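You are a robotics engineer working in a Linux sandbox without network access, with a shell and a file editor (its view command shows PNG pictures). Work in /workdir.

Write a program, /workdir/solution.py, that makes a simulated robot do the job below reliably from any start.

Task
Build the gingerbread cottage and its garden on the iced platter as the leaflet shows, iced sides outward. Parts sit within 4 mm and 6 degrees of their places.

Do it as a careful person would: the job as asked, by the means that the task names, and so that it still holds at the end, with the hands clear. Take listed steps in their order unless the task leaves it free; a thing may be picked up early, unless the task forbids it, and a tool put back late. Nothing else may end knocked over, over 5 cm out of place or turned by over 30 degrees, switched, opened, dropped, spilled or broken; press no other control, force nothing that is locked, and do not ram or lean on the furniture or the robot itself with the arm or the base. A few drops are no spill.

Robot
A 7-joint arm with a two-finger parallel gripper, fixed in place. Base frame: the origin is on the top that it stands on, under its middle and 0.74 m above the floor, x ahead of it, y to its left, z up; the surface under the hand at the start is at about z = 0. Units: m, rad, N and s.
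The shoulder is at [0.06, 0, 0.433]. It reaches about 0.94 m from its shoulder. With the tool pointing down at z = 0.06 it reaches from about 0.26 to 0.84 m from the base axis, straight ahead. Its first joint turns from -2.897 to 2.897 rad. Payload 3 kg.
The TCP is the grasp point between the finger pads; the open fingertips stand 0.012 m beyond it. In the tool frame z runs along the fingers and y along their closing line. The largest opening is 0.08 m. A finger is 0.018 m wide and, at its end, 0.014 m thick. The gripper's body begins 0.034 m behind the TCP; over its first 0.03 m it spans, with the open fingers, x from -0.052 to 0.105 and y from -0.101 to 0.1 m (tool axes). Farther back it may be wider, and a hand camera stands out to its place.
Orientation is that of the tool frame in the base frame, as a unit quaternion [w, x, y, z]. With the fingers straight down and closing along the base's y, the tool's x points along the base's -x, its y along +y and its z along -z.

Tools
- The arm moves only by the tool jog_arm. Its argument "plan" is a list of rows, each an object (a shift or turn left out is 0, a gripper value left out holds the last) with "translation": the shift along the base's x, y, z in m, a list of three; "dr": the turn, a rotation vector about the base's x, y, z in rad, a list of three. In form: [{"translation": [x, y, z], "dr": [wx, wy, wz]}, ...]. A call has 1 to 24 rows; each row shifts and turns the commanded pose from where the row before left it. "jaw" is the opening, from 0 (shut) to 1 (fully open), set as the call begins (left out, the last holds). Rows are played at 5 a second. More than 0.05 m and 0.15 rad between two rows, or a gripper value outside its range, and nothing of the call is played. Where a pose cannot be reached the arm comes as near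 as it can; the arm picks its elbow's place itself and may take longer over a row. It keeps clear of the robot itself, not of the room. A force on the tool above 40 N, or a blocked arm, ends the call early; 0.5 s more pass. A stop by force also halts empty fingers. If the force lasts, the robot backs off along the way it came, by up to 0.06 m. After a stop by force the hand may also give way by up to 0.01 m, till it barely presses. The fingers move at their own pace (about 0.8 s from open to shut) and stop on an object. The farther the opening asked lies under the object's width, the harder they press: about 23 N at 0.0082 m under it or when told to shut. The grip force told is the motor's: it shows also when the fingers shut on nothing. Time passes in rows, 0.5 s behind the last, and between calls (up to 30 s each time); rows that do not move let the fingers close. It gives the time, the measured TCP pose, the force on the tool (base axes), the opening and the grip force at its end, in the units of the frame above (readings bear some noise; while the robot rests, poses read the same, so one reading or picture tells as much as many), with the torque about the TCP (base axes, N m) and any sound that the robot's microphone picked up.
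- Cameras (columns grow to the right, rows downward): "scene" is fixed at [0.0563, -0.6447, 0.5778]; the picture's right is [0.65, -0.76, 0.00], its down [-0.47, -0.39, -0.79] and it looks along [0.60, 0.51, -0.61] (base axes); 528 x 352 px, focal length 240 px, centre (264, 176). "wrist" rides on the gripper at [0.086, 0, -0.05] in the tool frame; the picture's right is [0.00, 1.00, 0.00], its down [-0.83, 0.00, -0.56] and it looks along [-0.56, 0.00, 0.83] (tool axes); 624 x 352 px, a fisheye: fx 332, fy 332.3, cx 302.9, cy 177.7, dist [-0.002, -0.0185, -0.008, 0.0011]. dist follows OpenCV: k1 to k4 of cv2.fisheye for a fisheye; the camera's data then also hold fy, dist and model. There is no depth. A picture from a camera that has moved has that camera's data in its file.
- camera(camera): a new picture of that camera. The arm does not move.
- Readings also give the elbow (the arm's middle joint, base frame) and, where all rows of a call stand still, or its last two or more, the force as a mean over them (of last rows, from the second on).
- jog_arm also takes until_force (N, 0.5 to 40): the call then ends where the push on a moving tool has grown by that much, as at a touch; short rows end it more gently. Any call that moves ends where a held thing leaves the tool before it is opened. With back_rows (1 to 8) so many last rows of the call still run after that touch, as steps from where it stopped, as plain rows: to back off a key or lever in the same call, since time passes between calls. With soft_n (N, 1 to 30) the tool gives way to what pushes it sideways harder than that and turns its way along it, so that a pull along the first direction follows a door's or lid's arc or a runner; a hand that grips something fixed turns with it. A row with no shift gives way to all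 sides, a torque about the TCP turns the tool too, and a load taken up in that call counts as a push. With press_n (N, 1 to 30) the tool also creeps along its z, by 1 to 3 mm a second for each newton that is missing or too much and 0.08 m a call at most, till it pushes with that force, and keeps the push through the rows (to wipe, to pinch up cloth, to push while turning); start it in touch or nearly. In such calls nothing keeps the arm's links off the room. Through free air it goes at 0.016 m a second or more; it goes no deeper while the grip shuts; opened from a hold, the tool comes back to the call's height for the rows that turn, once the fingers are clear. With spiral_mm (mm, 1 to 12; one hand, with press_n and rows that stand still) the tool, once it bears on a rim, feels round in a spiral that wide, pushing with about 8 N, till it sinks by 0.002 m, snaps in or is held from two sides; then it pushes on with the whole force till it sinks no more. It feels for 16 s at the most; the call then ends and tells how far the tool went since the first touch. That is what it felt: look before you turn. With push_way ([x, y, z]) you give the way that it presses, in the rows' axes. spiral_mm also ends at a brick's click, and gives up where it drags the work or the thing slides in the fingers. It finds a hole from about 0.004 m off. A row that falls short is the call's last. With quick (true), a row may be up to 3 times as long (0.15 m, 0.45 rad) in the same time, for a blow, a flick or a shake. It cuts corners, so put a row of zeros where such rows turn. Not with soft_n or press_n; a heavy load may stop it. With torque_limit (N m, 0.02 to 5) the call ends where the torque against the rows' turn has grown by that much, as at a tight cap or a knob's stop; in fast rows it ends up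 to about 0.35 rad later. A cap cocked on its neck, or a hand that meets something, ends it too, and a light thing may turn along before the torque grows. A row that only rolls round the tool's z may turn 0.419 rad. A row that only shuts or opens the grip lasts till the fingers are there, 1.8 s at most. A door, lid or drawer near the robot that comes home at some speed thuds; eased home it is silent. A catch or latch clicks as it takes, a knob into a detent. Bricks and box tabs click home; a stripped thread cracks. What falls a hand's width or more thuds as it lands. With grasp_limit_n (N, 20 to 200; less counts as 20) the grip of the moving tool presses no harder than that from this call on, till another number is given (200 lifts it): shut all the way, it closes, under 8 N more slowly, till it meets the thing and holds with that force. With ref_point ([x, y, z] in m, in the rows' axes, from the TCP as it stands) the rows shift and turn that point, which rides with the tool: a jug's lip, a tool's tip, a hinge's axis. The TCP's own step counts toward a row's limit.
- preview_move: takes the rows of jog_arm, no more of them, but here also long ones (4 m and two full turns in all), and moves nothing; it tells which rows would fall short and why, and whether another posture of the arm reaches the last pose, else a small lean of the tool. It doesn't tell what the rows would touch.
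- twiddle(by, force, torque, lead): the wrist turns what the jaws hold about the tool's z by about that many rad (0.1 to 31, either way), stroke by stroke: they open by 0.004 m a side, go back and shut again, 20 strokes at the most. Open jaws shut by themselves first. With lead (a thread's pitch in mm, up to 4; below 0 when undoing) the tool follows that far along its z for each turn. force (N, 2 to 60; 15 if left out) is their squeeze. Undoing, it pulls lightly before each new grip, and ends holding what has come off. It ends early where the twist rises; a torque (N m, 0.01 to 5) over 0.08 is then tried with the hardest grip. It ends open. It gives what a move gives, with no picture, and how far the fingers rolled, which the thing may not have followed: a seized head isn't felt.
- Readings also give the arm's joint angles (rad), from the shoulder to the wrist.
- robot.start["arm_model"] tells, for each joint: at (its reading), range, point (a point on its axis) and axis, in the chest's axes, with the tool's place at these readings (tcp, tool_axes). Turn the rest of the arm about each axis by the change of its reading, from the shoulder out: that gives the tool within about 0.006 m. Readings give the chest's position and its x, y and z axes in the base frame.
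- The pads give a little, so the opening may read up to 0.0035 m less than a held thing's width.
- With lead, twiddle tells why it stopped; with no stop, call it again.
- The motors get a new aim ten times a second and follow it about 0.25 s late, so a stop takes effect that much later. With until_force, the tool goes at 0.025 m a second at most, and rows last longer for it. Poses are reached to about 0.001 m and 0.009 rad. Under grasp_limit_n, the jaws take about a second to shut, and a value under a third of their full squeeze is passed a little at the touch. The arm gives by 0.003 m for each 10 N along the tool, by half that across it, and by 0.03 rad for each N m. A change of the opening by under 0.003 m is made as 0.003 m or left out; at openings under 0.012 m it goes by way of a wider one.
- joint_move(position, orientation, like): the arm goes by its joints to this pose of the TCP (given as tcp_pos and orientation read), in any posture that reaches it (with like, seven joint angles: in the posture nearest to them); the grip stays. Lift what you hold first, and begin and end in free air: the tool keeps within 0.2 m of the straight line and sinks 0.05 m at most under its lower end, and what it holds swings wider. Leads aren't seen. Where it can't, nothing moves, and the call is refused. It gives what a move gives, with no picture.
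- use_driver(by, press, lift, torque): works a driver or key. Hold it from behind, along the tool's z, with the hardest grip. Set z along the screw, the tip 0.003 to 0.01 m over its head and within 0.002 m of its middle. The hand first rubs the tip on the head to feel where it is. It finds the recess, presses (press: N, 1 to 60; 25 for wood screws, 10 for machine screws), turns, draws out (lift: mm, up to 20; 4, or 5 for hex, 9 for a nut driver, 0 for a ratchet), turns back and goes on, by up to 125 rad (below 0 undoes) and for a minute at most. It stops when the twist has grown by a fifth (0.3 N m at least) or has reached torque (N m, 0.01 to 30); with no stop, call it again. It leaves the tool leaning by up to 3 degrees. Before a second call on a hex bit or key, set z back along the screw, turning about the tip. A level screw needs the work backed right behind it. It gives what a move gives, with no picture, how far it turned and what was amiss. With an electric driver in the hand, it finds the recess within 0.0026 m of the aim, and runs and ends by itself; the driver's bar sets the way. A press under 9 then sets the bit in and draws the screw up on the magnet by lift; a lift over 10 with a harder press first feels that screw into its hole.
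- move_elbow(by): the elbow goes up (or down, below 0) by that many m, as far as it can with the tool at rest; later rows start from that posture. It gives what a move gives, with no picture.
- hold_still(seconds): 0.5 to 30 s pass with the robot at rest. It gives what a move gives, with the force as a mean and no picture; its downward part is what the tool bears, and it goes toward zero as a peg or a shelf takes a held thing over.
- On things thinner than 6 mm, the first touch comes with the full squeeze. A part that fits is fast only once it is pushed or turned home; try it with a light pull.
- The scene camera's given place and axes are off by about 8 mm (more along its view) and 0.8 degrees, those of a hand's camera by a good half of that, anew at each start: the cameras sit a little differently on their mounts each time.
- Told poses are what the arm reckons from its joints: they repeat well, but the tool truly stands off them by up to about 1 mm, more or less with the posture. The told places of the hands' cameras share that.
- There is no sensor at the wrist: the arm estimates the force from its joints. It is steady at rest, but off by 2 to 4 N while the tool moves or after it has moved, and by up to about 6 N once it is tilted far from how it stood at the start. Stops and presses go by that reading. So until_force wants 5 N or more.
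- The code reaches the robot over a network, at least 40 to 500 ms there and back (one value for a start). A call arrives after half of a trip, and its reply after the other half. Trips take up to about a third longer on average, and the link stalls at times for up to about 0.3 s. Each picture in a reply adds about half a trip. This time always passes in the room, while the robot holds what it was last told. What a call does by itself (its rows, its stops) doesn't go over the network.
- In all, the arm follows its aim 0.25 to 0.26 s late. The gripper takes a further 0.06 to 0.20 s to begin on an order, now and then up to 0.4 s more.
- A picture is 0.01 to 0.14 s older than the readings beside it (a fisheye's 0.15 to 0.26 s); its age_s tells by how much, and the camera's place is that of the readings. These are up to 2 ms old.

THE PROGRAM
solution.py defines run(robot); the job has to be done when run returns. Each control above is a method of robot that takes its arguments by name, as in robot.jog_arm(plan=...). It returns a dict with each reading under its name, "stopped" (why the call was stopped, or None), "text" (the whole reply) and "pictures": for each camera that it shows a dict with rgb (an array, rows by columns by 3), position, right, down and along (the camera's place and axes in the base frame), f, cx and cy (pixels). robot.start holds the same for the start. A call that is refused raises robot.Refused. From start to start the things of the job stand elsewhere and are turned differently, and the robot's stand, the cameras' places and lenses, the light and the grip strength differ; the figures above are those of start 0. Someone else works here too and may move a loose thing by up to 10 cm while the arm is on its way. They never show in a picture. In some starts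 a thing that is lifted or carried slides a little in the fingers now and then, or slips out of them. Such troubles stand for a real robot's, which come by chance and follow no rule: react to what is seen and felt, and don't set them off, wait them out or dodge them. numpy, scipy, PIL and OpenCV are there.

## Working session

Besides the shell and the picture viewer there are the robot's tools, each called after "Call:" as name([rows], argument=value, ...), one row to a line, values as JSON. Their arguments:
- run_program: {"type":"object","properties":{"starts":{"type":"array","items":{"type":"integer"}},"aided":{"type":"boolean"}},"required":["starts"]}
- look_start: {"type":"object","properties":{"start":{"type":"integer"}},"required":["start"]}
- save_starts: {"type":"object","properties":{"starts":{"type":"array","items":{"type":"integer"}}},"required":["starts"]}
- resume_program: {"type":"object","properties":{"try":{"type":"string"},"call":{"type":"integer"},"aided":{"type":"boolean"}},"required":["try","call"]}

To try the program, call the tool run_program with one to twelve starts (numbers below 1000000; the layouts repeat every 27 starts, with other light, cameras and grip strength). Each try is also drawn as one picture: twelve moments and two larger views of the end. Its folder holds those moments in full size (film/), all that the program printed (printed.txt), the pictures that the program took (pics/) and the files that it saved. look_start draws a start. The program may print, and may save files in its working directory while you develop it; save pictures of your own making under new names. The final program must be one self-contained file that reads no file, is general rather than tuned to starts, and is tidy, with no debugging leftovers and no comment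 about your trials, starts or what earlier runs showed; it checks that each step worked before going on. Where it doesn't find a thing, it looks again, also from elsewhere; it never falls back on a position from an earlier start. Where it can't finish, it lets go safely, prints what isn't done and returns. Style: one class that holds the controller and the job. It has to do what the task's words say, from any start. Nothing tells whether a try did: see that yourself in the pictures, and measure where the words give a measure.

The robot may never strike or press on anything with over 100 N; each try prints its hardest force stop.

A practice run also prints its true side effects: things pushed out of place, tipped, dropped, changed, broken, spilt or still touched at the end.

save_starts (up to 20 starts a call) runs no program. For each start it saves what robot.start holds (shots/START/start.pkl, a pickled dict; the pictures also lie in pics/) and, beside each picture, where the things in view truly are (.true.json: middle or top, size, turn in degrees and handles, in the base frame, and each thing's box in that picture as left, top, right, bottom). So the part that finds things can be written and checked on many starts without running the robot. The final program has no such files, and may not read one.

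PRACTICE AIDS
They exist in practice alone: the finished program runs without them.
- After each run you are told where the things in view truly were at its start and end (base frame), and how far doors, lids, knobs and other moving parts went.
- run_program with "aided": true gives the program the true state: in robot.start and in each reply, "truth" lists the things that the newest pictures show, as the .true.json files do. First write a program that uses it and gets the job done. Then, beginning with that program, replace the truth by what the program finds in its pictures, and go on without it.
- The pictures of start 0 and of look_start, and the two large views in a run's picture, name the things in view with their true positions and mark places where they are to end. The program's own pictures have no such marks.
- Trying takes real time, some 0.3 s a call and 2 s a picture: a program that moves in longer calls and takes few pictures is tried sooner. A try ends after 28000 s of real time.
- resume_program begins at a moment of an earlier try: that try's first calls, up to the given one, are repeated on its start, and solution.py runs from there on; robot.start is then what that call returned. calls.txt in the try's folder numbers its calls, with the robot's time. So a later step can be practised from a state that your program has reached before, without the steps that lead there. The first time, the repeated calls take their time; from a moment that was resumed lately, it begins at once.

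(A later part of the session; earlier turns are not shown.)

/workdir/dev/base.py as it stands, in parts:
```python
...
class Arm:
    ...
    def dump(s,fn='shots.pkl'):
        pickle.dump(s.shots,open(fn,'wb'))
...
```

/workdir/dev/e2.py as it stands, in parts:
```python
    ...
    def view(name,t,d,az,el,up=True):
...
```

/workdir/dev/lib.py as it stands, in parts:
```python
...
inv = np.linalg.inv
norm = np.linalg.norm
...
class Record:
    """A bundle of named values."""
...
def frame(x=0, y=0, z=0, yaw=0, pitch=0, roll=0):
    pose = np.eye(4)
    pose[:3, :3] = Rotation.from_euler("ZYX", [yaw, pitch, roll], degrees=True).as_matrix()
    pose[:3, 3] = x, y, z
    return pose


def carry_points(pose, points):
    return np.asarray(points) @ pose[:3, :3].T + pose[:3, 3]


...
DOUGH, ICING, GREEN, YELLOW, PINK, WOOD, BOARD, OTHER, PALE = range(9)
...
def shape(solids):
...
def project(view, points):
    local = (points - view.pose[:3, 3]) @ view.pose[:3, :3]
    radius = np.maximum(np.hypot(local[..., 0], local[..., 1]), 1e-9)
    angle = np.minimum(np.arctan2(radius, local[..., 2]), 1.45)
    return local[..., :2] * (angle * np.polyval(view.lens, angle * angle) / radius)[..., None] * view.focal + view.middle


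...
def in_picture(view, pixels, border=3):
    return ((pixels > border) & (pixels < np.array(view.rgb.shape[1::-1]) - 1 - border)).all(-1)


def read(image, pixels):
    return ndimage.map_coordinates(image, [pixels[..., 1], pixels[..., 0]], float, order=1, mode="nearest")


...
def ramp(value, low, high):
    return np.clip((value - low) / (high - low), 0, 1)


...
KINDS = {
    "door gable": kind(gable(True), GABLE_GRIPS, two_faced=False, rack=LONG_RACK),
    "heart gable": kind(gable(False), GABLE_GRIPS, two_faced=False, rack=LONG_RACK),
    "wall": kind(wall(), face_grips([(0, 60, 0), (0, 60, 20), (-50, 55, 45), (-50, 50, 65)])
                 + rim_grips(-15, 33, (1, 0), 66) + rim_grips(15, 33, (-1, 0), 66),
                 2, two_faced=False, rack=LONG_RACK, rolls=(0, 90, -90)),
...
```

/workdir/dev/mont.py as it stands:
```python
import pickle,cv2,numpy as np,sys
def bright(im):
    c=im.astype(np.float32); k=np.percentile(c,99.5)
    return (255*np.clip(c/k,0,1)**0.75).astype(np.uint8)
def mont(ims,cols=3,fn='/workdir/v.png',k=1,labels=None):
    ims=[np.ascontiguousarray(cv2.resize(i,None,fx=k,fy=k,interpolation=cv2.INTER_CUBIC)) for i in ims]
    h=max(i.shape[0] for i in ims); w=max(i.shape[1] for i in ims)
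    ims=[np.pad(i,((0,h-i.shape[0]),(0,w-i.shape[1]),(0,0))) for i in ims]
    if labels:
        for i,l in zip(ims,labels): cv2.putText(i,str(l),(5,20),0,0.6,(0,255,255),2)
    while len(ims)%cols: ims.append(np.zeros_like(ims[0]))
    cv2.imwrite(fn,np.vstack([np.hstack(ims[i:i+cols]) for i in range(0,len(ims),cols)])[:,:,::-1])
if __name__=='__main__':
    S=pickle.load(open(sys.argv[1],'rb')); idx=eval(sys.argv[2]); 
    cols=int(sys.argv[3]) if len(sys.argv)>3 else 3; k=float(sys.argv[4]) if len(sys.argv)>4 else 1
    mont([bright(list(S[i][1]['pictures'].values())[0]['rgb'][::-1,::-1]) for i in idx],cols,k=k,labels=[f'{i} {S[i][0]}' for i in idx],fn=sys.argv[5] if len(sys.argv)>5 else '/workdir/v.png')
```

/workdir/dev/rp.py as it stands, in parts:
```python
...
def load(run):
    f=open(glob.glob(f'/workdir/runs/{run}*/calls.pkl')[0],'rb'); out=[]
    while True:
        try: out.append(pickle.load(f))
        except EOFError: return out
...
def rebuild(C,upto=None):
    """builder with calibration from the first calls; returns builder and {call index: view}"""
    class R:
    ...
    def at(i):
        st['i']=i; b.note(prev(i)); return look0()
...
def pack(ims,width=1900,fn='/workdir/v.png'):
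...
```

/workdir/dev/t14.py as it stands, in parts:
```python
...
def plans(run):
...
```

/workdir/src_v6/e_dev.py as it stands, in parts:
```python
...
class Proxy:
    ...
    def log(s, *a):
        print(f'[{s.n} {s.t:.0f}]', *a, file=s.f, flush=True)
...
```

```bash
cd /workdir; sed -n '/^RACK=/,$p' runs/033_start115/solution.py | tail -32; for d in runs/033_start*; do grep -E "TRIAL" $d/log.txt | cut -d']' -f2 | cut -c8-110; done | sort | grep -v "^0 " | head -70
```

```text
        t=tr(P,part.name); return (t['tilt'],)+tuple(carry_points(inv(G),np.array(t['centre'])*1000)[:2].round().astype(int).tolist()) if t['tilt']>=0 else (-1,0,0)
    while time.time()-t0<1900 and fails<5 and P.n<1250:
        part=b.parts[k]
        try:
            if not part.found:
                t=tr(P,part.name); h=G@frame(z=8); z=unit(np.array(t['centre'])*1000-h[:3,3])
                if t['tilt']>25 or z[2]<.9: break
                x=unit(np.cross(h[:3,1],z)); h[:3,:3]=np.array([x,np.cross(z,x),z]).T; part.pose=h@frame(z=-8); part.found=True
            fresh=part.pose[2,2]>.997
            if fresh and n: spot=1-spot
            target=LEAFLET[11+spot]; G=W@target.pose
            goals=[place(part.name,G@frame(yaw=y),14) for y in (0,180)]
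            hold,goal=b.plan(part,goals); b.measure(part,hold); lean=b.rel(part.pose)[3:5]; b.pick(part,hold); o0=b.opening; n+=1
            tool=lambda h,y=0: shifted(goal.pose,UP*h+W[:3,1]*y)@inv(part.in_hand)
            err=lambda: six(inv(G)@b.tool@part.in_hand@(inv(goal.pose)@G))
            press=float(rng.choice([.3,.8,1.5])); cage=float(rng.choice([1.5,2.8])); wall=0 if fresh else float(rng.choice([0,1.1,1.6]))
            b.travel(tool(25)); i=P.n+1; b.register([b.look()]); b.follow([tool(17)],5); b.follow([tool(2)],2,until_force=10)
            if wall:
                s=rng.choice([-1,1]); b.follow([tool(2,-s*2.5)],1); b.follow([tool(2,s*wall)],1); wall*=s
            for it in range(4):
                e=err()
                if abs(e[0])<.45 and abs(e[1]-wall)<.35 and abs(e[3])<.15: break
                b.follow([tool(1.5,wall)],1)
            e0=err(); b.follow([tool(-press,wall)],1); e=err(); r=[T()]; F=P.last['wrist_force']
            b.held=None; b.follow([],jaw=(o0+cage)/80); b.follow([]); o1=b.opening; r.append(T())
            b.follow([],jaw=26/80); part.pose=b.tool@part.in_hand; b.follow([b.tool@frame(z=-35)],8); r.append(T())
            try: b.measure(part,hold)
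            finally: P.log('TRIAL',i,'F' if fresh else 'R',*lean,'|',press,cage,wall,it,'|',*e0[:4],'|',*e[:5],'|',round(o0,1),round(o1,1),'|',*r,T())
            part.views=[]
        except (Stuck,Dropped) as e:
            P.log('TROUBLE',repr(e)); fails+=1
            if b.held: break
107 R -4.5 9.8 | 1.5 2.8 0.0 3 | -0.1 -0.4 1.5 -0.3 | 0.7 -0.0 -0.6 -0.2 0.0 | 6.8 9.7 | (0, 2, 1) (10,
110 R 6.4 9.3 | 1.5 2.8 1.6 3 | 0.1 1.1 1.4 0.2 | 0.2 1.4 -0.1 0.1 0.1 | 6.3 8.7 | (1, 0, 2) (0, 0, 2) 
111 F -0.0 0.0 | 1.5 1.5 0 3 | 0.1 0.0 0.9 -0.1 | 0.1 0.3 -0.3 0.0 -0.1 | 6.5 8.8 | (1, 0, 1) (0, 0, 2)
114 F 0.0 0.0 | 0.3 1.5 0 0 | 0.3 0.3 13.9 -0.1 | 2.2 1.2 9.0 0.4 -0.3 | 7.0 8.0 | (4, 3, 4) (90, 61, -
114 R 5.1 12.1 | 0.8 1.5 1.6 3 | -0.1 1.5 1.5 -0.3 | 0.3 2.2 -0.1 -0.1 -0.2 | 5.9 7.8 | (0, 0, 2) (0, 0
133 R 10.4 -0.7 | 0.8 2.8 -1.6 3 | -0.2 -1.4 1.3 0.1 | 0.1 -1.4 -0.2 0.1 -0.0 | 6.8 9.7 | (1, 2, -1) (0
136 F -0.0 0.0 | 0.8 2.8 0 0 | 0.2 -0.1 1.4 0.1 | 0.2 0.2 0.3 0.1 0.0 | 6.5 9.0 | (0, 0, -1) (0, 0, -1)
138 F 0.0 0.0 | 0.3 2.8 0 0 | 0.1 0.2 2.5 -0.1 | -0.2 0.1 0.6 -0.1 -0.0 | 6.0 8.0 | (1, 0, 0) (0, 0, 0)
142 F -0.0 0.0 | 0.8 1.5 0 0 | 0.1 0.2 1.9 -0.0 | 0.2 0.3 -0.2 -0.0 -0.1 | 5.9 7.8 | (0, 0, 0) (0, 0, 0
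158 F -0.0 0.0 | 0.8 2.8 0 3 | 0.1 0.4 1.0 0.0 | 0.3 -1.1 0.2 0.1 -0.1 | 6.1 8.0 | (0, 0, 0) (11, 0, 6)
160 F 0.0 0.0 | 1.5 1.5 0 0 | -0.0 -0.2 3.6 0.1 | 0.7 0.2 3.5 0.1 -0.0 | 6.5 8.8 | (1, 2, 0) (0, 1, 0) 
160 F 0.0 0.0 | 1.5 1.5 0 0 | 0.2 -0.3 2.2 -0.1 | -0.0 0.2 -0.7 -0.1 -0.1 | 6.0 8.1 | (1, 0, 1) (3, 1, 
164 F -0.0 0.0 | 0.3 1.5 0 1 | 0.4 -0.2 1.4 0.0 | 0.7 -0.0 -0.2 0.0 -0.0 | 5.9 7.8 | (0, 0, 1) (0, 1, 1
182 F 0.0 0.0 | 1.5 1.5 0 3 | -0.2 -0.4 0.8 -0.1 | 0.1 0.0 -0.4 0.1 -0.0 | 6.0 8.1 | (6, 0, 0) (90, 18,
182 R 6.5 9.4 | 1.5 1.5 1.6 3 | 0.2 1.0 1.5 -0.2 | 0.2 1.4 -0.1 0.1 -0.3 | 6.8 7.7 | (0, 2, 0) (10, 2, 
184 R -11.1 -0.2 | 0.3 1.5 0.0 3 | -0.4 0.0 1.6 -0.1 | -0.1 0.0 0.2 -0.1 0.0 | 6.1 8.2 | (1, 0, 1) (11,
187 F -0.0 0.0 | 0.8 1.5 0 0 | 0.1 0.0 1.3 0.1 | 0.0 0.1 -0.5 0.1 -0.0 | 5.9 7.8 | (0, 0, 1) (11, 0, 6)
209 R -9.8 -1.0 | 0.3 1.5 1.1 3 | 0.0 0.6 1.5 -0.4 | 0.6 0.6 -0.1 -0.0 -0.2 | 5.9 7.8 | (0, 0, 1) (0, 0
210 R 10.4 -0.9 | 0.3 2.8 -1.6 3 | 0.1 -1.5 1.6 -0.1 | 0.0 -1.8 0.4 -0.0 -0.0 | 6.1 8.2 | (0, 0, -1) (0
210 R 11.0 0.0 | 0.8 1.5 -1.1 3 | 0.3 -1.5 1.7 0.2 | 0.2 -1.7 -0.2 -0.1 0.0 | 6.8 7.7 | (2, 2, -3) (10,
237 F -0.0 0.0 | 0.8 1.5 0 0 | 0.2 0.1 2.2 -0.0 | -0.0 -0.0 -0.5 0.2 0.1 | 5.9 7.8 | (0, 0, -1) (11, 0,
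237 F -0.0 0.0 | 1.5 2.8 0 2 | 0.1 0.1 1.2 0.1 | 0.4 0.3 0.2 0.0 -0.1 | 6.1 8.2 | (0, 0, -1) (11, 0, 4)
238 R -10.2 0.1 | 0.8 1.5 0.0 0 | -0.1 -0.1 1.7 0.1 | 0.2 0.3 -0.0 0.1 0.1 | 6.8 7.7 | (1, 2, -3) (0, 2
259 R -12.0 0.5 | 1.5 2.8 -1.1 3 | -0.4 -1.0 1.5 -0.1 | 0.0 -1.2 -0.6 -0.2 0.4 | 5.9 9.7 | (2, 0, -1) (
260 R 7.4 8.6 | 0.8 2.8 -1.6 2 | -0.3 -1.3 1.7 0.1 | -0.0 -2.0 -0.4 0.0 0.1 | 6.8 9.7 | (1, 3, -4) (0, 
261 R -11.4 0.5 | 1.5 1.5 0.0 3 | 0.0 0.2 1.5 0.2 | 0.5 -0.1 -0.9 0.1 -0.0 | 6.1 8.2 | (3, 0, -2) (11, 
286 F 0.0 0.0 | 1.5 2.8 0 2 | 0.1 -0.2 1.0 -0.1 | 0.2 -0.2 -0.6 -0.1 -0.0 | 6.8 9.7 | (0, 3, -2) (0, 3,
287 R 9.5 1.6 | 0.3 1.5 1.6 3 | -0.0 1.2 1.4 -0.1 | -0.3 1.4 0.5 -0.1 -0.1 | 5.9 7.8 | (1, 0, 2) (0, 0,
289 R 10.4 -0.7 | 0.3 1.5 1.6 3 | -0.2 1.3 1.9 -0.0 | 0.0 1.1 -0.1 -0.1 -0.1 | 6.1 8.0 | (0, 0, 0) (0, 
310 F 0.0 0.0 | 1.5 2.8 0 3 | 0.3 0.5 2.7 0.3 | 0.8 0.5 2.6 -0.0 -0.2 | 6.3 8.8 | (1, 3, -2) (0, 2, -3)
315 F -0.0 0.0 | 1.5 2.8 0 0 | -0.3 -0.1 2.1 -0.0 | 0.1 -0.1 -0.2 -0.0 -0.1 | 5.9 9.7 | (0, 0, 0) (0, 0
317 R 10.4 -0.2 | 0.3 2.8 -1.6 3 | 0.2 -1.3 0.7 0.3 | -0.2 -1.4 -0.1 0.1 0.1 | 6.1 8.0 | (1, 0, -3) (11
336 R 7.8 8.2 | 0.3 2.8 1.6 3 | 0.3 1.8 1.3 0.1 | 0.4 1.8 0.2 0.1 -0.1 | 6.8 9.7 | (1, 3, -2) (3, 3, -1
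337 F -0.0 0.0 | 0.3 1.5 0 3 | -0.0 0.1 1.2 -0.2 | -0.2 0.2 0.0 0.2 0.0 | 5.9 7.8 | (0, 0, 0) (11, 0, 6
347 R -11.2 -0.5 | 1.5 1.5 1.1 3 | 0.4 0.3 1.8 0.1 | -0.6 0.9 -2.5 -0.2 -0.0 | 5.7 8.0 | (2, -1, -1) (1
35 F 0.0 0.0 | 1.5 2.8 0 0 | 0.1 -0.2 1.5 0.0 | 0.1 0.3 -0.1 0.0 -0.0 | 6.7 9.4 | (0, 0, 1) (10, 0, 6) 
36 F 0.0 0.0 | 1.5 2.8 0 2 | 0.4 -0.0 1.9 -0.0 | 0.7 0.3 -0.1 -0.0 0.1 | 7.0 10.0 | (0, 2, 1) (0, 1, 2)
363 R -11.3 0.3 | 0.8 1.5 1.1 2 | -0.3 1.3 1.4 0.1 | -0.3 1.5 -0.6 0.3 0.2 | 5.9 7.8 | (1, 0, 2) (11, 0
364 F 0.0 0.0 | 0.8 1.5 0 2 | -0.2 0.1 1.7 -0.0 | -0.2 -0.1 -0.5 -0.0 -0.1 | 6.8 7.6 | (2, 3, -3) (10, 
375 R -11.7 -0.8 | 1.5 1.5 0.0 2 | 0.2 0.3 1.1 0.0 | 0.2 0.5 -0.1 0.0 -0.1 | 6.1 8.0 | (1, 0, -2) (11, 
38 F 0.0 0.0 | 0.8 1.5 0 0 | 0.1 -0.3 2.8 0.1 | 0.3 -0.2 -0.1 0.1 -0.1 | 7.0 7.9 | (0, 1, -1) (1, 1, -1
388 R -9.5 0.5 | 0.8 2.8 1.6 3 | -0.7 1.7 1.4 -0.0 | -0.0 1.8 0.1 -0.0 -0.3 | 6.8 9.5 | (1, 3, -2) (0, 
389 R 10.2 -0.5 | 1.5 2.8 1.1 3 | 0.5 1.0 1.8 0.1 | 0.0 1.5 0.0 0.1 0.0 | 5.9 9.7 | (2, 1, 3) (2, 1, 3)
39 F -0.0 0.0 | 0.3 2.8 0 2 | -0.4 -0.0 1.3 0.0 | 0.1 -0.3 0.6 0.0 -0.1 | 6.5 9.0 | (0, 0, -1) (0, 0, -
39 F -0.0 0.0 | 0.8 1.5 0 1 | -0.4 0.3 1.4 -0.0 | 0.6 0.5 -0.3 0.1 -0.1 | 6.5 9.0 | (0, 0, 1) (0, -1, 1
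402 R 10.6 -0.8 | 0.3 2.8 -1.6 2 | 0.3 -1.4 2.0 0.1 | 0.0 -1.8 -0.6 0.1 -0.2 | 6.1 10.1 | (1, 0, -3) (1
416 F 0.0 0.0 | 0.8 2.8 0 3 | -0.2 0.2 1.3 0.1 | -0.2 0.3 -0.2 0.1 0.4 | 6.8 9.5 | (1, 2, -2) (10, 2, -
417 F -0.0 0.0 | 0.8 2.8 0 3 | -0.2 -0.0 1.8 0.0 | -0.1 -0.2 -0.1 -0.1 -0.0 | 5.9 9.7 | (1, 1, 0) (2, 0
428 R -10.7 -1.9 | 1.5 1.5 0.0 3 | 0.1 -0.9 1.4 0.0 | 0.5 -0.3 -0.2 0.2 0.1 | 6.1 8.0 | (1, 0, -4) (11,
441 R 10.7 -0.6 | 1.5 2.8 1.1 1 | -0.2 0.8 1.5 0.0 | 0.1 0.6 -0.9 -0.2 0.0 | 6.8 9.5 | (3, 2, -2) (2, 2
442 R -8.2 -10.0 | 0.3 1.5 1.6 3 | 0.2 1.3 1.2 -0.1 | -0.2 1.8 0.3 0.2 0.0 | 5.9 7.8 | (0, 1, 1) (0, 1,
454 R 10.4 -0.1 | 0.3 1.5 0.0 3 | -0.3 0.1 1.4 0.2 | -0.3 -0.3 -0.4 0.0 0.1 | 6.1 8.0 | (0, 0, -3) (1, 
466 F 0.0 0.0 | 0.3 1.5 0 3 | 0.5 -0.3 1.2 0.0 | -0.3 -0.3 -0.4 0.0 -0.0 | 6.8 7.6 | (2, 3, -3) (10, 3,
470 R 6.3 -9.8 | 1.5 2.8 1.6 3 | -0.1 1.1 1.3 -0.3 | -0.2 1.5 -0.9 0.1 0.1 | 5.7 9.2 | (0, 1, 2) (2, 0,
480 F -0.0 0.0 | 0.8 1.5 0 0 | -0.3 0.2 2.4 -0.0 | -0.3 0.4 -0.6 -0.0 -0.2 | 6.1 8.0 | (0, 0, -2) (0, 0
492 R -9.4 -0.1 | 0.3 1.5 1.6 3 | 0.2 1.3 1.1 0.1 | 0.0 1.9 0.4 0.1 -0.0 | 6.8 7.6 | (0, 3, -2) (10, 3,
498 R 6.2 -10.0 | 0.8 2.8 0.0 0 | -0.2 0.2 2.2 0.1 | 0.4 -0.1 -0.4 -0.3 0.1 | 5.7 9.5 | (0, 2, 0) (2, 3
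502 F -0.0 0.0 | 0.3 1.5 0 0 | 0.0 -0.2 2.0 0.0 | -0.1 -0.0 0.1 0.1 -0.0 | 5.9 7.8 | (1, 0, -4) (0, 0, 
520 R -7.8 10.3 | 1.5 1.5 1.6 2 | -0.1 1.3 1.2 0.1 | -0.3 1.5 -0.6 -0.2 -0.1 | 5.7 7.3 | (1, 1, 1) (0, 
520 R 10.9 0.2 | 1.5 2.8 0.0 3 | -0.1 -0.0 1.2 0.3 | 0.2 -0.0 -0.7 -0.1 -0.0 | 6.8 9.5 | (2, 3, -2) (10
524 F -0.0 0.0 | 0.3 2.8 0 1 | 0.2 0.3 1.4 -0.0 | 0.5 -0.0 -0.0 -0.0 -0.3 | 5.9 9.7 | (1, 0, -2) (1, 1,
546 F -0.0 0.0 | 1.5 1.5 0 3 | 0.0 0.1 1.7 0.1 | 0.2 -0.1 -0.6 -0.0 0.1 | 5.7 7.3 | (0, 2, 0) (11, 2, 6
546 R -9.4 -0.5 | 0.8 2.8 1.1 3 | 0.1 0.8 1.4 -0.1 | 0.1 1.0 0.1 0.0 -0.0 | 6.8 9.5 | (0, 2, -3) (10, 2
547 F -0.0 0.0 | 1.5 1.5 0 0 | 0.2 0.2 1.8 -0.1 | 0.4 0.5 -0.1 -0.1 -0.1 | 5.9 7.1 | (0, 0, -4) (0, 0, 
569 F -0.0 0.0 | 0.8 2.8 0 0 | -0.3 0.2 2.4 0.1 | -0.1 0.5 -0.5 0.1 0.1 | 5.7 9.5 | (0, 0, -1) (2, 1, -
571 R -11.8 0.7 | 0.8 2.8 0.0 0 | -0.4 -0.0 1.9 -0.1 | 0.2 -0.5 -1.0 -0.0 -0.2 | 5.7 9.5 | (1, 2, 0) (2
573 R 11.4 0.3 | 0.8 1.5 -1.1 2 | 0.3 -0.8 1.7 0.0 | -0.2 -0.8 -1.4 -0.0 0.2 | 6.8 7.6 | (1, 2, -4) (2,
591 R 6.0 9.4 | 0.3 2.8 -1.6 3 | 0.4 -1.5 1.5 0.2 | 0.3 -1.7 0.1 0.1 -0.4 | 5.7 9.5 | (1, 0, -4) (2, 0,
593 R 5.9 -10.4 | 1.5 2.8 0.0 0 | 0.2 -0.2 1.7 0.1 | 0.3 -0.4 -0.7 -0.3 -0.0 | 5.7 9.5 | (0, 2, 0) (1, 
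599 R -5.4 -9.1 | 0.3 2.8 -1.6 3 | 0.2 -1.2 1.6 0.1 | 0.2 -1.6 -0.3 0.0 -0.1 | 6.8 9.5 | (0, 2, -5) (1,
```

```bash
cd /workdir/dev; cat t51.py; cat t50.py; cat t43.py; ls ../runs | grep -E "^0(2[5-9]|3[0-2])" | tr '\n' ' '
```

```text
exec(open('rp.py').read())
ims=[];lab=[]
def held_pics(C,lim=600):
    o=[]
    for i,(n,k,r) in enumerate(C[:lim]):
        if n=='camera' and not isinstance(C[i-1][2],str) and C[i-1][2].get('gripper_force',0)>8 and C[i-1][2]['opening']>0.003: o.append(i)
    return o
C=load('030_start115'); idx=held_pics(C); print(idx)
for i in idx[:13]: ims.append(bright(C[i][2]['pictures']['wrist']['rgb'][::-1,::-1][:,220:420])); lab.append(i)
for run,i in [('030_start131',123),('030_start112',217),('030_start109',162)]:
    C=load(run); ims.append(bright(C[i][2]['pictures']['wrist']['rgb'][::-1,::-1][:,220:420])); lab.append(i)
pack([cv2.resize(i,None,fx=1.15,fy=1.15) for i in ims],1900)
exec(open('rp.py').read())
for run,name,a,b in [('030_start131','wall',118,126),('030_start110','roof',180,186),('030_start117','heart',88,93),('030_start108','wall',114,119),('030_start119','fence',353,358),('030_start109','wall',158,166),('030_start112','roof',212,217)]:
    C=load(run); W=WOF(run); print('==',run)
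    for i in range(a,b):
        n,k,r=C[i]
        if isinstance(r,str) or 'tcp_pos' not in r: continue
        T=tool_of(r); c=[t for t in things(r['truth']) if name in t['name']]
        if not c: continue
        t=min(c,key=lambda t:norm(np.array(t['centre'])*1000-T[:3,3])); p=np.array(t['centre'])*1000
        print(i,len(k.get('plan',[])),'tcp',np.round(carry_points(inv(W),T[:3,3])),'op %.1f/%.0f'%(r['opening']*1000,r['gripper_force']),'part',np.round(carry_points(inv(W),p)),'in',np.round(carry_points(inv(T),p)),t['yaw'],t['tilt'],(r['stopped'] or '')[:40])
exec(open('rp.py').read())
# in-hand truth through all carries of a run: part centre in the tool frame from grip to release
for run in sys.argv[1:]:
    C=load(run); W=WOF(run); print('==',run); cur=None
    for i,(n,k,r) in enumerate(C):
        if isinstance(r,str) or 'tcp_pos' not in r or 'truth' not in r: continue
        T=tool_of(r); holding=r['gripper_force']>5 and r['opening']>0.002
        if k.get('jaw',1)==0 and 'grasp_limit_n' in k and holding:
            ts=[t for t in things(r['truth']) if 'platter' not in t['name'] and 'board' not in t['name'] and 'leaflet' not in t['name']]
            t=min(ts,key=lambda t:norm(np.array(t['centre'])*1000-carry_points(T,[0,0,20]))); cur=dict(name=t['name'],i=i,rows=[],f=r['gripper_force'])
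        if cur and holding:
            c=[t for t in things(r['truth']) if t['name']==cur['name']]
            if c:
                t=min(c,key=lambda t:norm(np.array(t['centre'])*1000-carry_points(T,[0,0,20])))
                cur['rows'].append((i,carry_points(inv(T),np.array(t['centre'])*1000),bool(r['stopped'])))
        elif cur:
            P=np.array([x[1] for x in cur['rows']]); d=P-P[0]; j=np.flatnonzero(norm(d,axis=1)>2.2)
            if len(j) or (r['stopped'] and 'left' in r['stopped']):
                print(cur['i'],i,cur['name'][-12:],cur['f'],'DROP' if r['stopped'] and 'left' in r['stopped'] else '',' '.join(f"{x[0]}{'S' if x[2] else ''}:{np.round(x[1]-P[0]).astype(int)}" for x in cur['rows'][1:9]))
            cur=None
        if i>700: break
025_start2 026_start2 027_start2 028_start2 029_start0 029_start1 029_start10 029_start11 029_start22 029_start4 030_start108 030_start109 030_start110 030_start112 030_start115 030_start117 030_start119 030_start120 030_start122 030_start130 030_start131 031_start108 031_start109 031_start112 031_start117 031_start122 031_start130 032_start109 032_start110 032_start117 032_start119 
```

```bash
cd /workdir/dev; OMP_NUM_THREADS=1 python3 t51.py; OMP_NUM_THREADS=1 python3 t43.py $(ls ../runs | grep -E "^030" ) | cut -c1-170
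```

```text
[67, 101, 131, 163, 193, 224, 254, 280, 316, 348, 378, 409, 523, 553]
== 030_start108
115 117 erbread wall 21.5 DROP 116:[ 0 -1  0]
== 030_start109
158 190 erbread wall 18.9  159:[0 0 0] 160:[0 0 0] 161:[1 0 0] 163:[0 0 0] 164:[0 0 4] 165:[0 0 4] 166S:[1 0 3] 167:[1 0 3]
231 232 erbread wall 18.1 DROP 
== 030_start110
181 184 erbread roof 21.2 DROP 182:[0 0 1] 183:[-28  -1  12]
== 030_start112
213 221 erbread roof 21.2  214:[0 0 0] 215:[-40   1   8] 216:[-41   1   8] 218:[-41   0   9] 219:[-40   4   8] 220S:[-40   3   9]
== 030_start115
== 030_start117
89 91  heart gable 19.2 DROP 90:[ 0  0 14]
== 030_start119
354 356 rbread fence 20.4 DROP 355:[ 0 -1  0]
== 030_start120
120 129 erbread wall 27.6  121:[0 0 0] 122:[ 1 -1  0] 123:[ 0 -2  0] 125:[ 0 -1  0] 126:[ 0 -1  0] 127:[ 0 -1  1] 128:[ 1 -2  1]
182 190 erbread roof 27.2  183:[0 0 1] 184:[2 0 1] 185:[2 1 2] 187:[2 1 1] 188:[1 1 1] 189:[2 1 1]
240 246  candy stick 18.2  241:[ 0  0 -1] 242:[ 2 -2  0] 244:[ 2 -1  0] 245:[ 1 -1  0]
264 271 erbread tree 25.6  265:[-1  0  1] 266:[-2  0  1] 267:[-2  1  0] 269:[-2  1  0] 270:[-2  1  1]
324 331 rbread fence 23.7  325:[0 0 0] 326:[ 2 -2  0] 327:[ 2 -1  1] 329:[ 2 -1  0] 330:[ 2 -1  1]
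354 361 rbread fence 28.1  355:[0 1 0] 356:[-1  1  0] 357:[0 2 1] 359:[0 2 1] 360:[-1  2  0]
== 030_start122
== 030_start130
89 96  heart gable 21.4  90:[0 0 0] 91:[ 1 -2  0] 92:[2 0 0] 94:[ 2 -1  1] 95:[1 0 0]
265 272 erbread tree 24.7  266:[-1  0  0] 267:[-1  2  1] 268:[-1  2  0] 270:[-1  2  1] 271:[-1  2  1]
== 030_start131
119 148 erbread wall 18.8  120:[0 0 0] 121:[19 -1 12] 122:[20  0 11] 124:[20 -1 12] 125S:[20  1 11] 126:[20  1 11] 127:[20  2 10] 128S:[23  1  8]
391 421 d door gable 17.2  392:[ 0 -1  1] 393:[-1 -1  0] 394:[ 0 -1  0] 396:[ 0 -1  0] 397S:[-1 -1 -1] 398:[ 0 -1  0] 399:[ 0 -1 -1] 400S:[-1 -1 -1]
429 458 d door gable 16.1  430:[0 0 0] 431:[-1  0  1] 432:[-2 -1  1] 434:[-1  0  1] 435S:[-2 -1  0] 436:[-3 -1  0] 437:[-2  0  1] 438S:[-2 -1  0]
502 530 d door gable 15.5  503:[0 0 0] 504:[ 0 -1  0] 506:[0 0 0] 507S:[-1 -1  0] 508:[-1 -1  0] 509:[-1 -1  0] 510S:[-1 -1  0] 511:[-1 -1  0]
538 566 d door gable 16.5  539:[ 0 -1  0] 540:[-1 -1  1] 542:[-1 -1  1] 543S:[-2 -1  1] 544:[-2 -1  1] 545:[-2 -1  1] 546S:[-2 -1  1] 547:[-2 -1  1]
574 602 d door gable 16.1  575:[0 0 0] 576:[0 0 0] 578:[0 0 0] 579S:[-1 -1  0] 580:[-1 -1  1] 581:[-1  0  1] 582S:[-1 -1  0] 583:[-1 -1  0]
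610 638 d door gable 17.0  611:[0 0 0] 612:[0 0 0] 614:[0 0 0] 615S:[ 0 -1  0] 616:[1 0 0] 617:[0 0 0] 618S:[ 0 -1  0] 619:[0 0 0]
646 674 d door gable 16.6  647:[ 0 -1  0] 648:[ 0 -1  0] 650:[-1  0 -1] 651S:[ 0 -1 -1] 652:[-1 -2 -1] 653:[ 0 -1  0] 654S:[-1 -1 -1] 655:[-1 -1  0]
```

View /workdir/v.png

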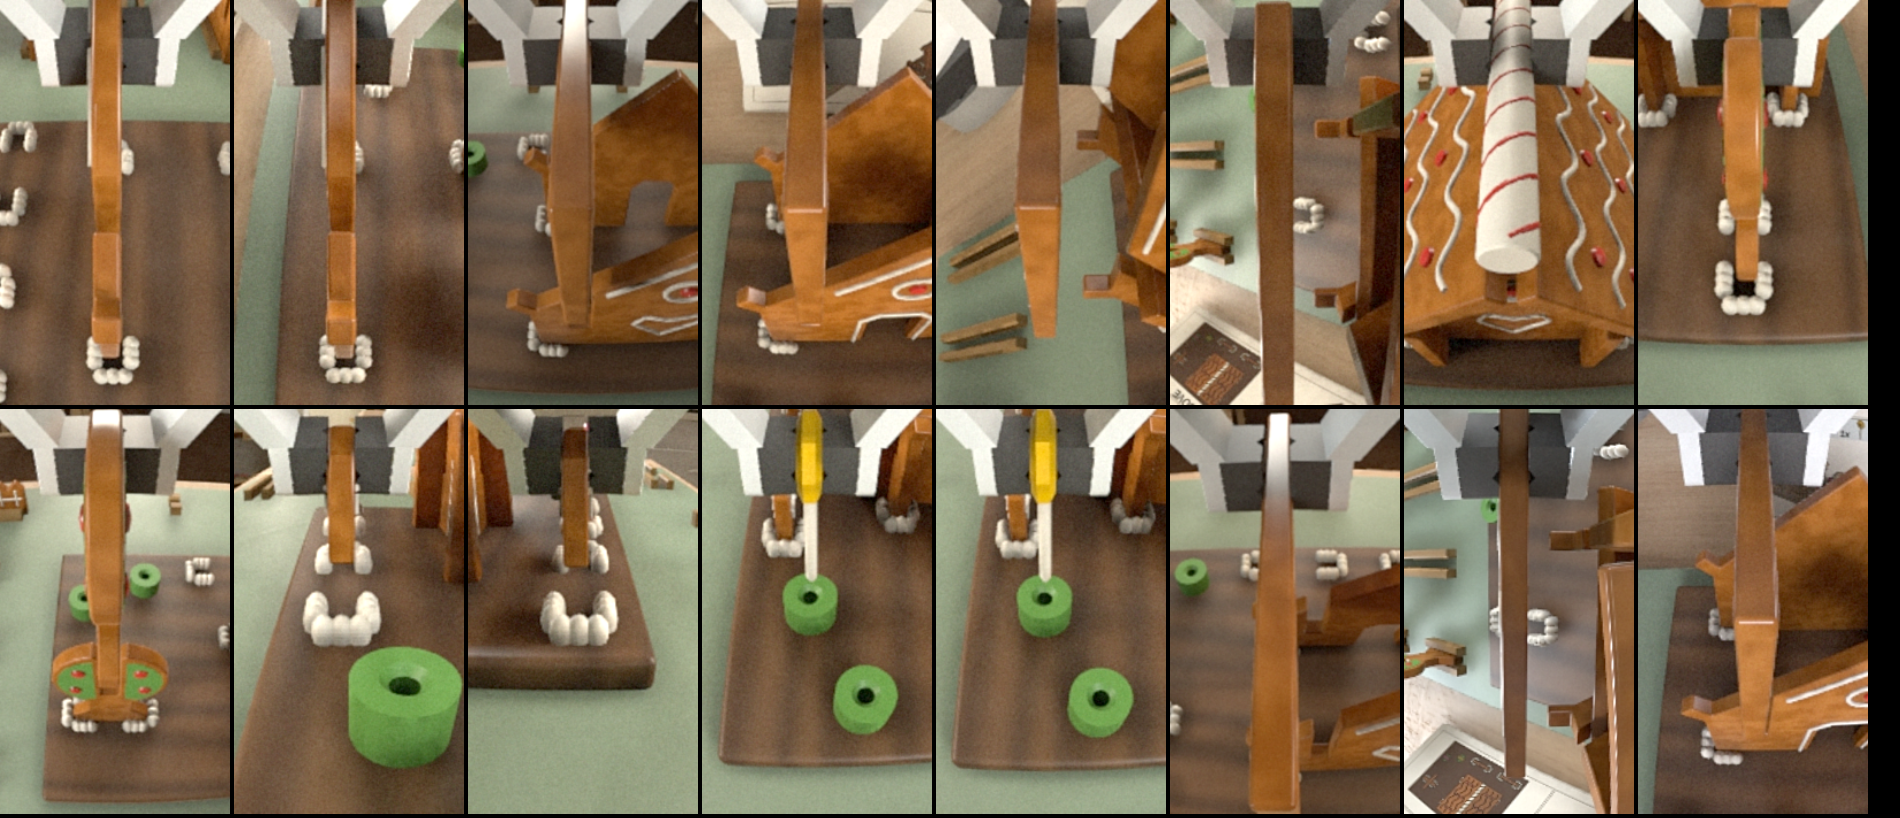

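```bash
cd /workdir/dev; cat > t52.py <<'EOF'
# collect held-part views
exec(open('rp.py').read())
import re,os
out=[]
for run in sys.argv[1:]:
    C=load(run)[:720]; b=rebuild(C); plans=[]
    for l in open(f'/workdir/runs/{run}/log.txt'):
        m=re.match(r'\[(\d+) \d+\] plan (.*) grip \[(.*?)\] \[(.*?)\] \[(.*?)\]',l)
        if m: plans.append((int(m[1]),m[2],*[np.array(m[k].split(),float) for k in (3,4,5)]))
    for i,(n,k,r) in enumerate(C):
        if n=='camera' and not isinstance(C[i-1][2],str) and C[i-1][2].get('gripper_force',0)>8 and C[i-1][2]['opening']>0.003:
            p=[q for q in plans if q[0]<i][-1]; g=min(KINDS[p[1]].grips,key=lambda g:norm(g.pose[:3,3]-p[2])+30*norm(g.pose[:3,2]-p[3])+30*norm(g.pose[:3,1]-p[4]))
            if not g.by_faces: continue
            v=b.at(i); out.append(dict(run=run,i=i,name=p[1],in_hand=inv(g.pose),view={k:getattr(v,k) for k in ('pose','rgb','focal','middle','lens','to_tool')},board=b.board_colour,opening=b.opening))
    del C
pickle.dump(out,open('held.pkl','wb')); print(len(out))
EOF
OMP_NUM_THREADS=1 python3 t52.py $(ls ../runs | grep -E "^0(29|30)"); python3 -c "import numpy;print(numpy.__version__)"
```

```text
134
2.3.5
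```

```bash
cd /workdir/dev; cat > slide.py <<'EOF'
@lru_cache(maxsize=None)
def rim_of(name):
    """Closely spaced points on the edges of one of a part's faces."""
    edges = KINDS[name].shape.edges
    points = (edges[:, None, 0] + np.linspace(-1, 1, 5)[:, None] * edges[:, None, 1]).reshape(-1, 3)
    return points[points[:, 0] > 0.5 * points[:, 0].max()]


def strip_table(view):
    eye = inv(view.to_tool)[:3, 3]
    angles, widths = np.radians(np.arange(5, 64, 0.7)), np.arange(0, 0.14, 0.0006)
    tone = np.log(cv2.GaussianBlur(np.float32(view.rgb), (0, 0), 0.7) + 8)
    edge = np.sqrt(ramp(norm(np.gradient(tone, axis=1), axis=-1), 0.02, 0.25))
    side = np.arange(-290, 291) * 0.0006
    rays = np.stack(np.broadcast_arrays(-np.sin(angles)[:, None], side - eye[1] / 90, np.cos(angles)[:, None]), -1)
    pixels = project(view, carry_points(view.pose @ view.to_tool, eye + 90 * rays))
    strip = read(edge, pixels) * in_picture(view, pixels)
    k = np.arange(len(widths))
    table = np.max([np.minimum(strip[:, 290 + s + k], strip[:, 290 + s - k]) for s in range(-30, 31, 1)], axis=0)
    return eye, angles, widths, strip, table
EOF
cat > t53.py <<'EOF'
exec(open('rp.py').read()); exec(open('slide.py').read())
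D=pickle.load(open('held.pkl','rb')); ims=[]
def prof(name,M,eye,angles):
    p=carry_points(M,rim_of(name)); d=p-eye; a=np.arctan2(-d[:,0],d[:,2]); w=abs(rim_of(name)[:,0])/np.hypot(d[:,0],d[:,2])
    k=np.round((a-angles[0])/(angles[1]-angles[0])).astype(int); ok=(k>=0)&(k<len(angles)); o=np.zeros(len(angles)); np.maximum.at(o,k[ok],w[ok]); return o
for d in [d for d in D if d['run']==sys.argv[1]][:13]+[d for d in D if (d['run'],d['i']) in (('030_start131',123),('030_start112',217))]:
    v=Record(**d['view']); eye,angles,widths,strip,table=strip_table(v); w=prof(d['name'],d['in_hand'],eye,angles)
    im=np.dstack([np.uint8(strip*255)]*3)
    for j,x in enumerate(w):
        if x: im[j,[290-int(round(x/.0006)),290+int(round(x/.0006))],0]=255; im[j,[290-int(round(x/.0006)),290+int(round(x/.0006))],1:]=0
    ims.append(cv2.resize(im[::-1,110:470],None,fx=1,fy=4,interpolation=cv2.INTER_NEAREST))
print(eye); pack(ims,1830)
EOF
OMP_NUM_THREADS=1 python3 t53.py 030_start115
```

```text
[ 81.46  -2.36 -53.57]
```

View /workdir/v.png

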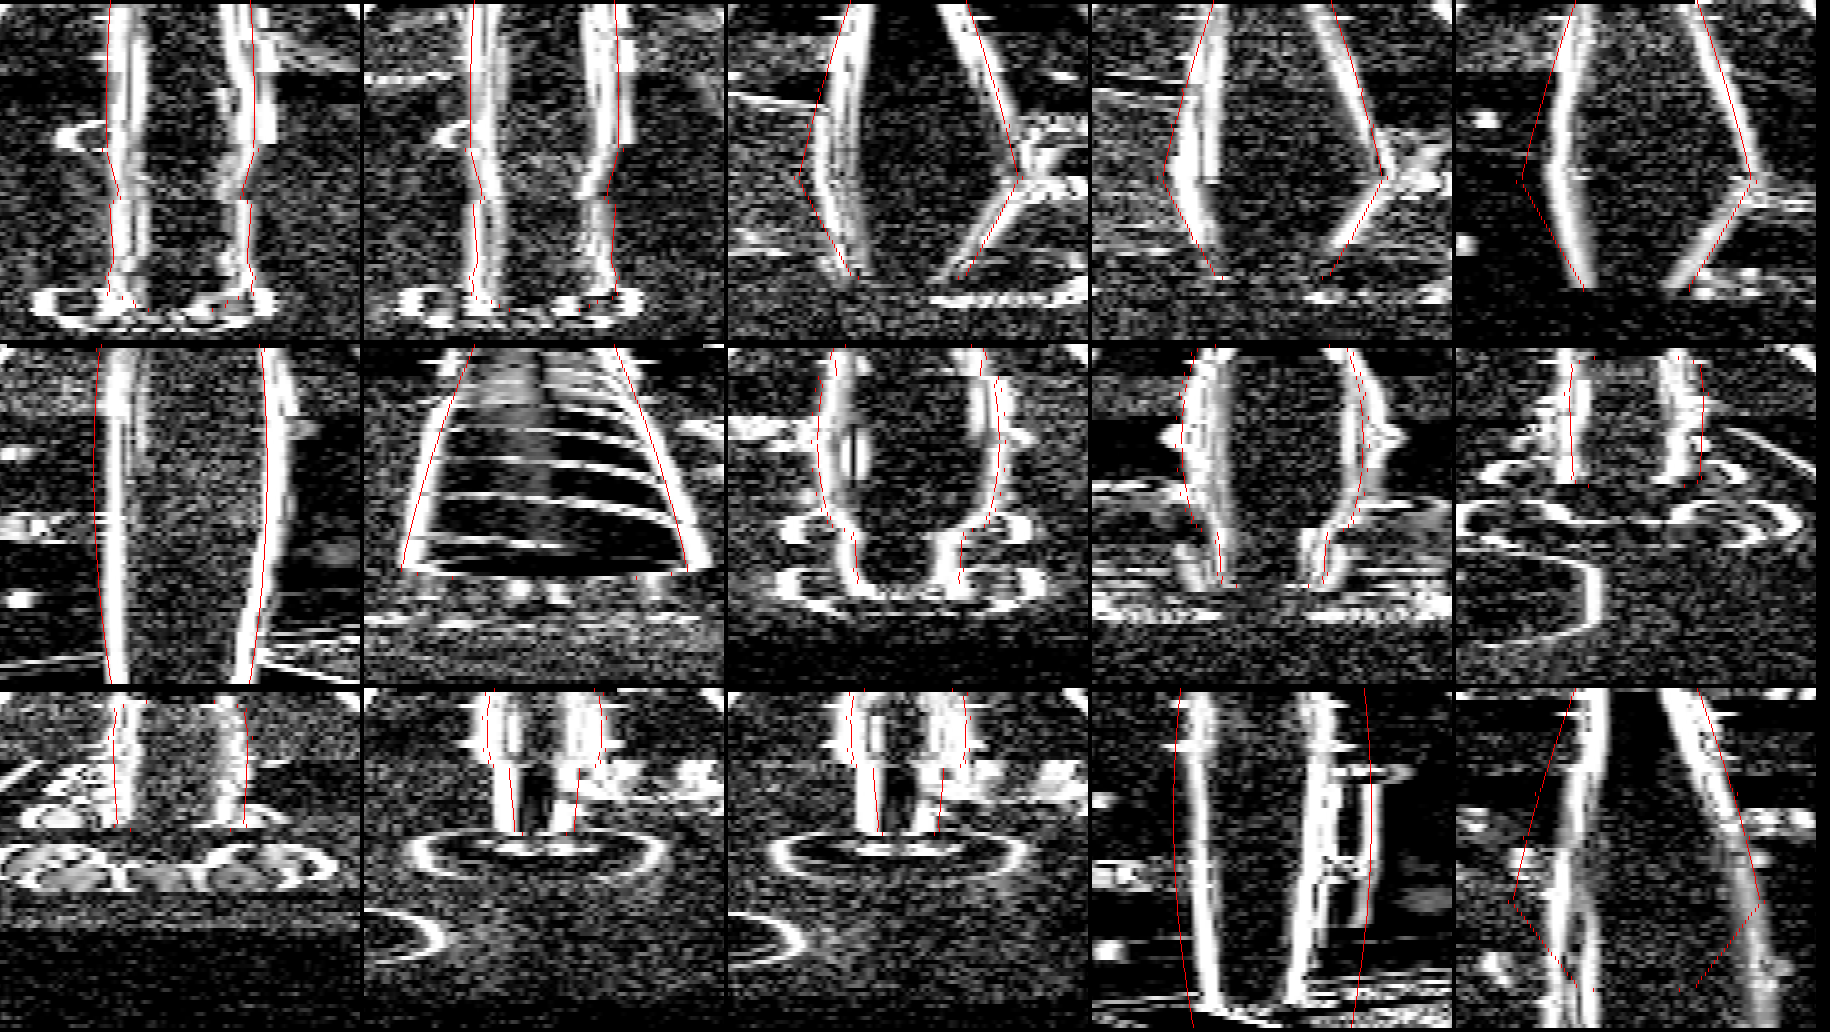

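```bash
cd /workdir/dev; cat > slide.py <<'EOF'
import os
PAR=dict(thin=.92,base=.45,cre=4,lat=4,g0=.02,g1=.35)
for kv in os.environ.get('P','').split():
    PAR[kv.split('=')[0]]=float(kv.split('=')[1])
@lru_cache(maxsize=None)
def rim_of(name):
    """Closely spaced points on the edges of one of a part's faces."""
    edges = KINDS[name].shape.edges
    points = (edges[:, None, 0] + np.linspace(-1, 1, 5)[:, None] * edges[:, None, 1]).reshape(-1, 3)
    points = points[points[:, 0] > 0.72 * points[:, 0].max()]
    return points[np.argsort(-points[:,0])][np.unique(np.round(points[np.argsort(-points[:,0])][:,1:]/0.5),axis=0,return_index=True)[1]]


def rater(view, name, in_hand):
    eye = inv(view.to_tool)[:3, 3]
    half = KINDS[name].shape.high[0]
    da=np.radians(0.6)
    angles, widths = np.radians(5)+da*np.arange(98), np.arange(0, 0.14, 0.0006)
    tone = np.log(cv2.GaussianBlur(np.float32(view.rgb), (0, 0), 0.7) + 8)
    side = np.arange(-400, 401) * 0.0006
    rays = np.stack(np.broadcast_arrays(-np.sin(angles)[:, None], side, np.cos(angles)[:, None]), -1)
    pixels = project(view, carry_points(view.pose @ view.to_tool, eye + 90 * rays))
    inside = in_picture(view, pixels)
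    strip = read(np.sqrt(ramp(norm(np.gradient(tone, axis=1), axis=-1), PAR['g0'], PAR['g1'])), pixels) * inside
    along = np.gradient(cv2.blur(tone,(9,1)), axis=0)
    cross = read(cv2.dilate(np.sqrt(ramp(norm(along, axis=-1), 0.01, 0.12)).astype(np.float32),np.ones((3,1))), pixels) * inside
    k = np.arange(len(widths)); mid=np.clip(np.round(400 - k*eye[1]/half).astype(int),280,520); L=int(PAR['lat'])
    table = np.max([strip[:, np.clip(mid + s + k,0,800)] + strip[:, np.clip(mid + s - k,0,800)] for s in range(-2*L, 2*L+1, 2)], axis=0)/2
    table = (table - PAR['base']) * inside[:,400:401]; table[:, :20] = 0
    crease = (np.min([cross[:,mid+s*k//2] for s in (-1,0,1)],axis=0) - 0.3) * inside[:,400:401]
    points = carry_points(in_hand, rim_of(name))[:, [0, 2]].astype(np.float32); thick=np.float32(rim_of(name)[:,0]*PAR['thin']/0.0006)
    rows=np.arange(len(angles))
    def rate(moves):
        c, s = np.cos(moves[:, 2:]), np.sin(moves[:, 2:])
        x, z = eye[0] - (c * points[:, 0] + s * points[:, 1] + moves[:, :1]), c * points[:, 1] - s * points[:, 0] + moves[:, 1:2] - eye[2]
        bins = np.clip(np.round((np.arctan2(x, z) - angles[0]) / da).astype(int) + 1, 0, len(angles) + 1)
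        w = np.zeros((len(moves), len(angles) + 2))
        np.maximum.at(w, (np.arange(len(moves))[:, None], bins), thick / np.hypot(x, z))
        w = w[:, 1:-1]; w=np.where(w>0,w,0); w=ndimage.grey_closing(w,(1,2))
        lw=np.log(w+10); bend=np.zeros_like(w); bend[:,2:-2]=ramp(abs(lw[:,4:]+lw[:,:-4]-2*lw[:,2:-2]),0.03,0.06)
        bend*= abs(np.gradient(np.gradient(lw,axis=1),axis=1))>=ndimage.maximum_filter1d(abs(np.gradient(np.gradient(lw,axis=1),axis=1)),5,axis=1)
        i=np.clip(np.round(w).astype(int),0,len(widths)-1); i2=ndimage.maximum_filter1d(i,3,axis=1)
        return table[rows,i].sum(1)+PAR['cre']*(bend*crease[rows,i2]).sum(1)
    return rate
def search(rate,rng,n=500):
    moves=np.c_[rng.normal(0,8,n),rng.uniform(-18,18,n),rng.normal(0,.3,n)]*rng.uniform(0,1,(n,1)); moves[0]=0
    for spread in (3,2,1.2,.7,.4):
        sc=rate(np.float32(moves)); par=np.repeat(moves[np.argsort(-sc)[:8]],20,0); noise=rng.normal(0,spread,par.shape)*[1,1,1/60]; noise[::20]=0; moves=par+noise
    sc=rate(np.float32(moves)); return moves[sc.argmax()],sc.max()
EOF
cat > t54.py <<'EOF'
exec(open('rp.py').read()); exec(open('slide.py').read())
D=pickle.load(open('held.pkl','rb')); rng=np.random.default_rng(0); t=time.time(); R={}
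for d in D:
    v=Record(**d['view']); rate=rater(v,d['name'],d['in_hand']); m,s=search(rate,rng); s0=rate(np.float32(np.r_[np.zeros((1,3)),rng.normal(0,1,(60,3))*[.7,.7,.01]])).max()
    M=frame(m[0],0,m[1],pitch=np.degrees(m[2])); c=carry_points(d['in_hand'],KINDS[d['name']].shape.corners); e=norm(carry_points(M,c)-c,axis=1).max()
    R.setdefault(d['name'].split()[-1],[]).append(f"{e:.0f}/{s-s0:.0f}"+('*' if (d['run'],d['i']) in (('030_start131',123),('030_start112',217)) else ''))
    if len(sys.argv)>1 and e>4: print(d['run'],d['i'],d['name'],m[:2],np.degrees(m[2]).round(1),round(s,1),round(s0,1))
for k in R: print(k,' '.join(R[k]))
print(time.time()-t)
EOF
OMP_NUM_THREADS=1 python3 t54.py
```

```text
gable 13/18 3/1 17/22 3/4 13/2 10/5 5/2 10/5 21/4 7/1 35/15 3/1 4/3 24/23 36/4 4/2 11/11 8/4 24/15 9/6 25/26 7/2 5/1 21/7 29/6 2/0 15/4 16/3 20/2 42/7 9/2 32/5 6/5 4/0 7/1 4/0 9/1
wall 23/4 7/8 16/17 15/6 18/15 14/5 8/21 4/1 12/19 5/8 14/18 7/11 12/25 6/12 1/0 2/2 8/3 2/2 5/6 2/4 5/1 3/1 20/12 10/6 14/7 6/1 12/3 3/3 26/23*
lollipop 10/6 22/5 12/3 11/2 1/1 11/0 11/4 15/2 7/2 11/4 12/5 11/1 9/6 16/5 15/3 8/1
fence 12/4 20/8 22/7 19/4 24/2 7/4 10/8 8/4 1/-1 7/3 19/4 10/5 6/3 9/3
tree 8/6 15/6 3/0 8/5 9/5 6/7 9/7 15/9 9/7 29/16 15/7 12/7 28/5 12/9 0/1
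roof 3/1 21/4 7/13 75/24* 5/3 12/1 9/7 8/16 3/1 14/3 7/17 10/8 2/0 13/0 3/1 9/2
stick 6/9 7/8 8/15 10/12 7/6 5/12 7/13
17.547690868377686
```

```bash
cd /workdir/dev; cat > t55.py <<'EOF'
exec(open('rp.py').read()); exec(open('slide.py').read())
D=pickle.load(open('held.pkl','rb')); ims=[]; rng=np.random.default_rng(int(sys.argv[1]))
D=[d for d in D if KINDS[d['name']].colour==DOUGH]
for d in [D[i] for i in sorted(rng.permutation(len(D))[:34],key=lambda i:D[i]['name'].split()[-1])]+[d for d in D if (d['run'],d['i']) in (('030_start131',123),('030_start112',217))]:
    v=Record(**d['view']); t=np.log(cv2.GaussianBlur(np.float32(v.rgb),(0,0),.7)+4)-np.log(d['board']+4); x=t[...,0]-t[...,2]
    im=np.dstack([np.uint8(ramp(x,0,1.8)*255)]*3); im=cv2.resize(im,None,fx=2,fy=1,interpolation=cv2.INTER_CUBIC)
    p=project(v,carry_points(v.pose@v.to_tool@d['in_hand'],np.r_[rim_of(d['name']),rim_of(d['name'])*[-1,1,1]]))
    c=int(np.median(p[:,0]))
    for row in range(0,352,4):
        q=p[abs(p[:,1]-row)<1.5,0]
        if len(q): im[row,np.clip([int(round(2*q.min()+.5)),int(round(2*q.max()+.5))],0,1247)]=255,0,0
    ims.append(im[::-1,2*c-76:2*c+76])
pack(ims,1880)
EOF
OMP_NUM_THREADS=1 python3 t55.py 0
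```

```text
(no output)
```

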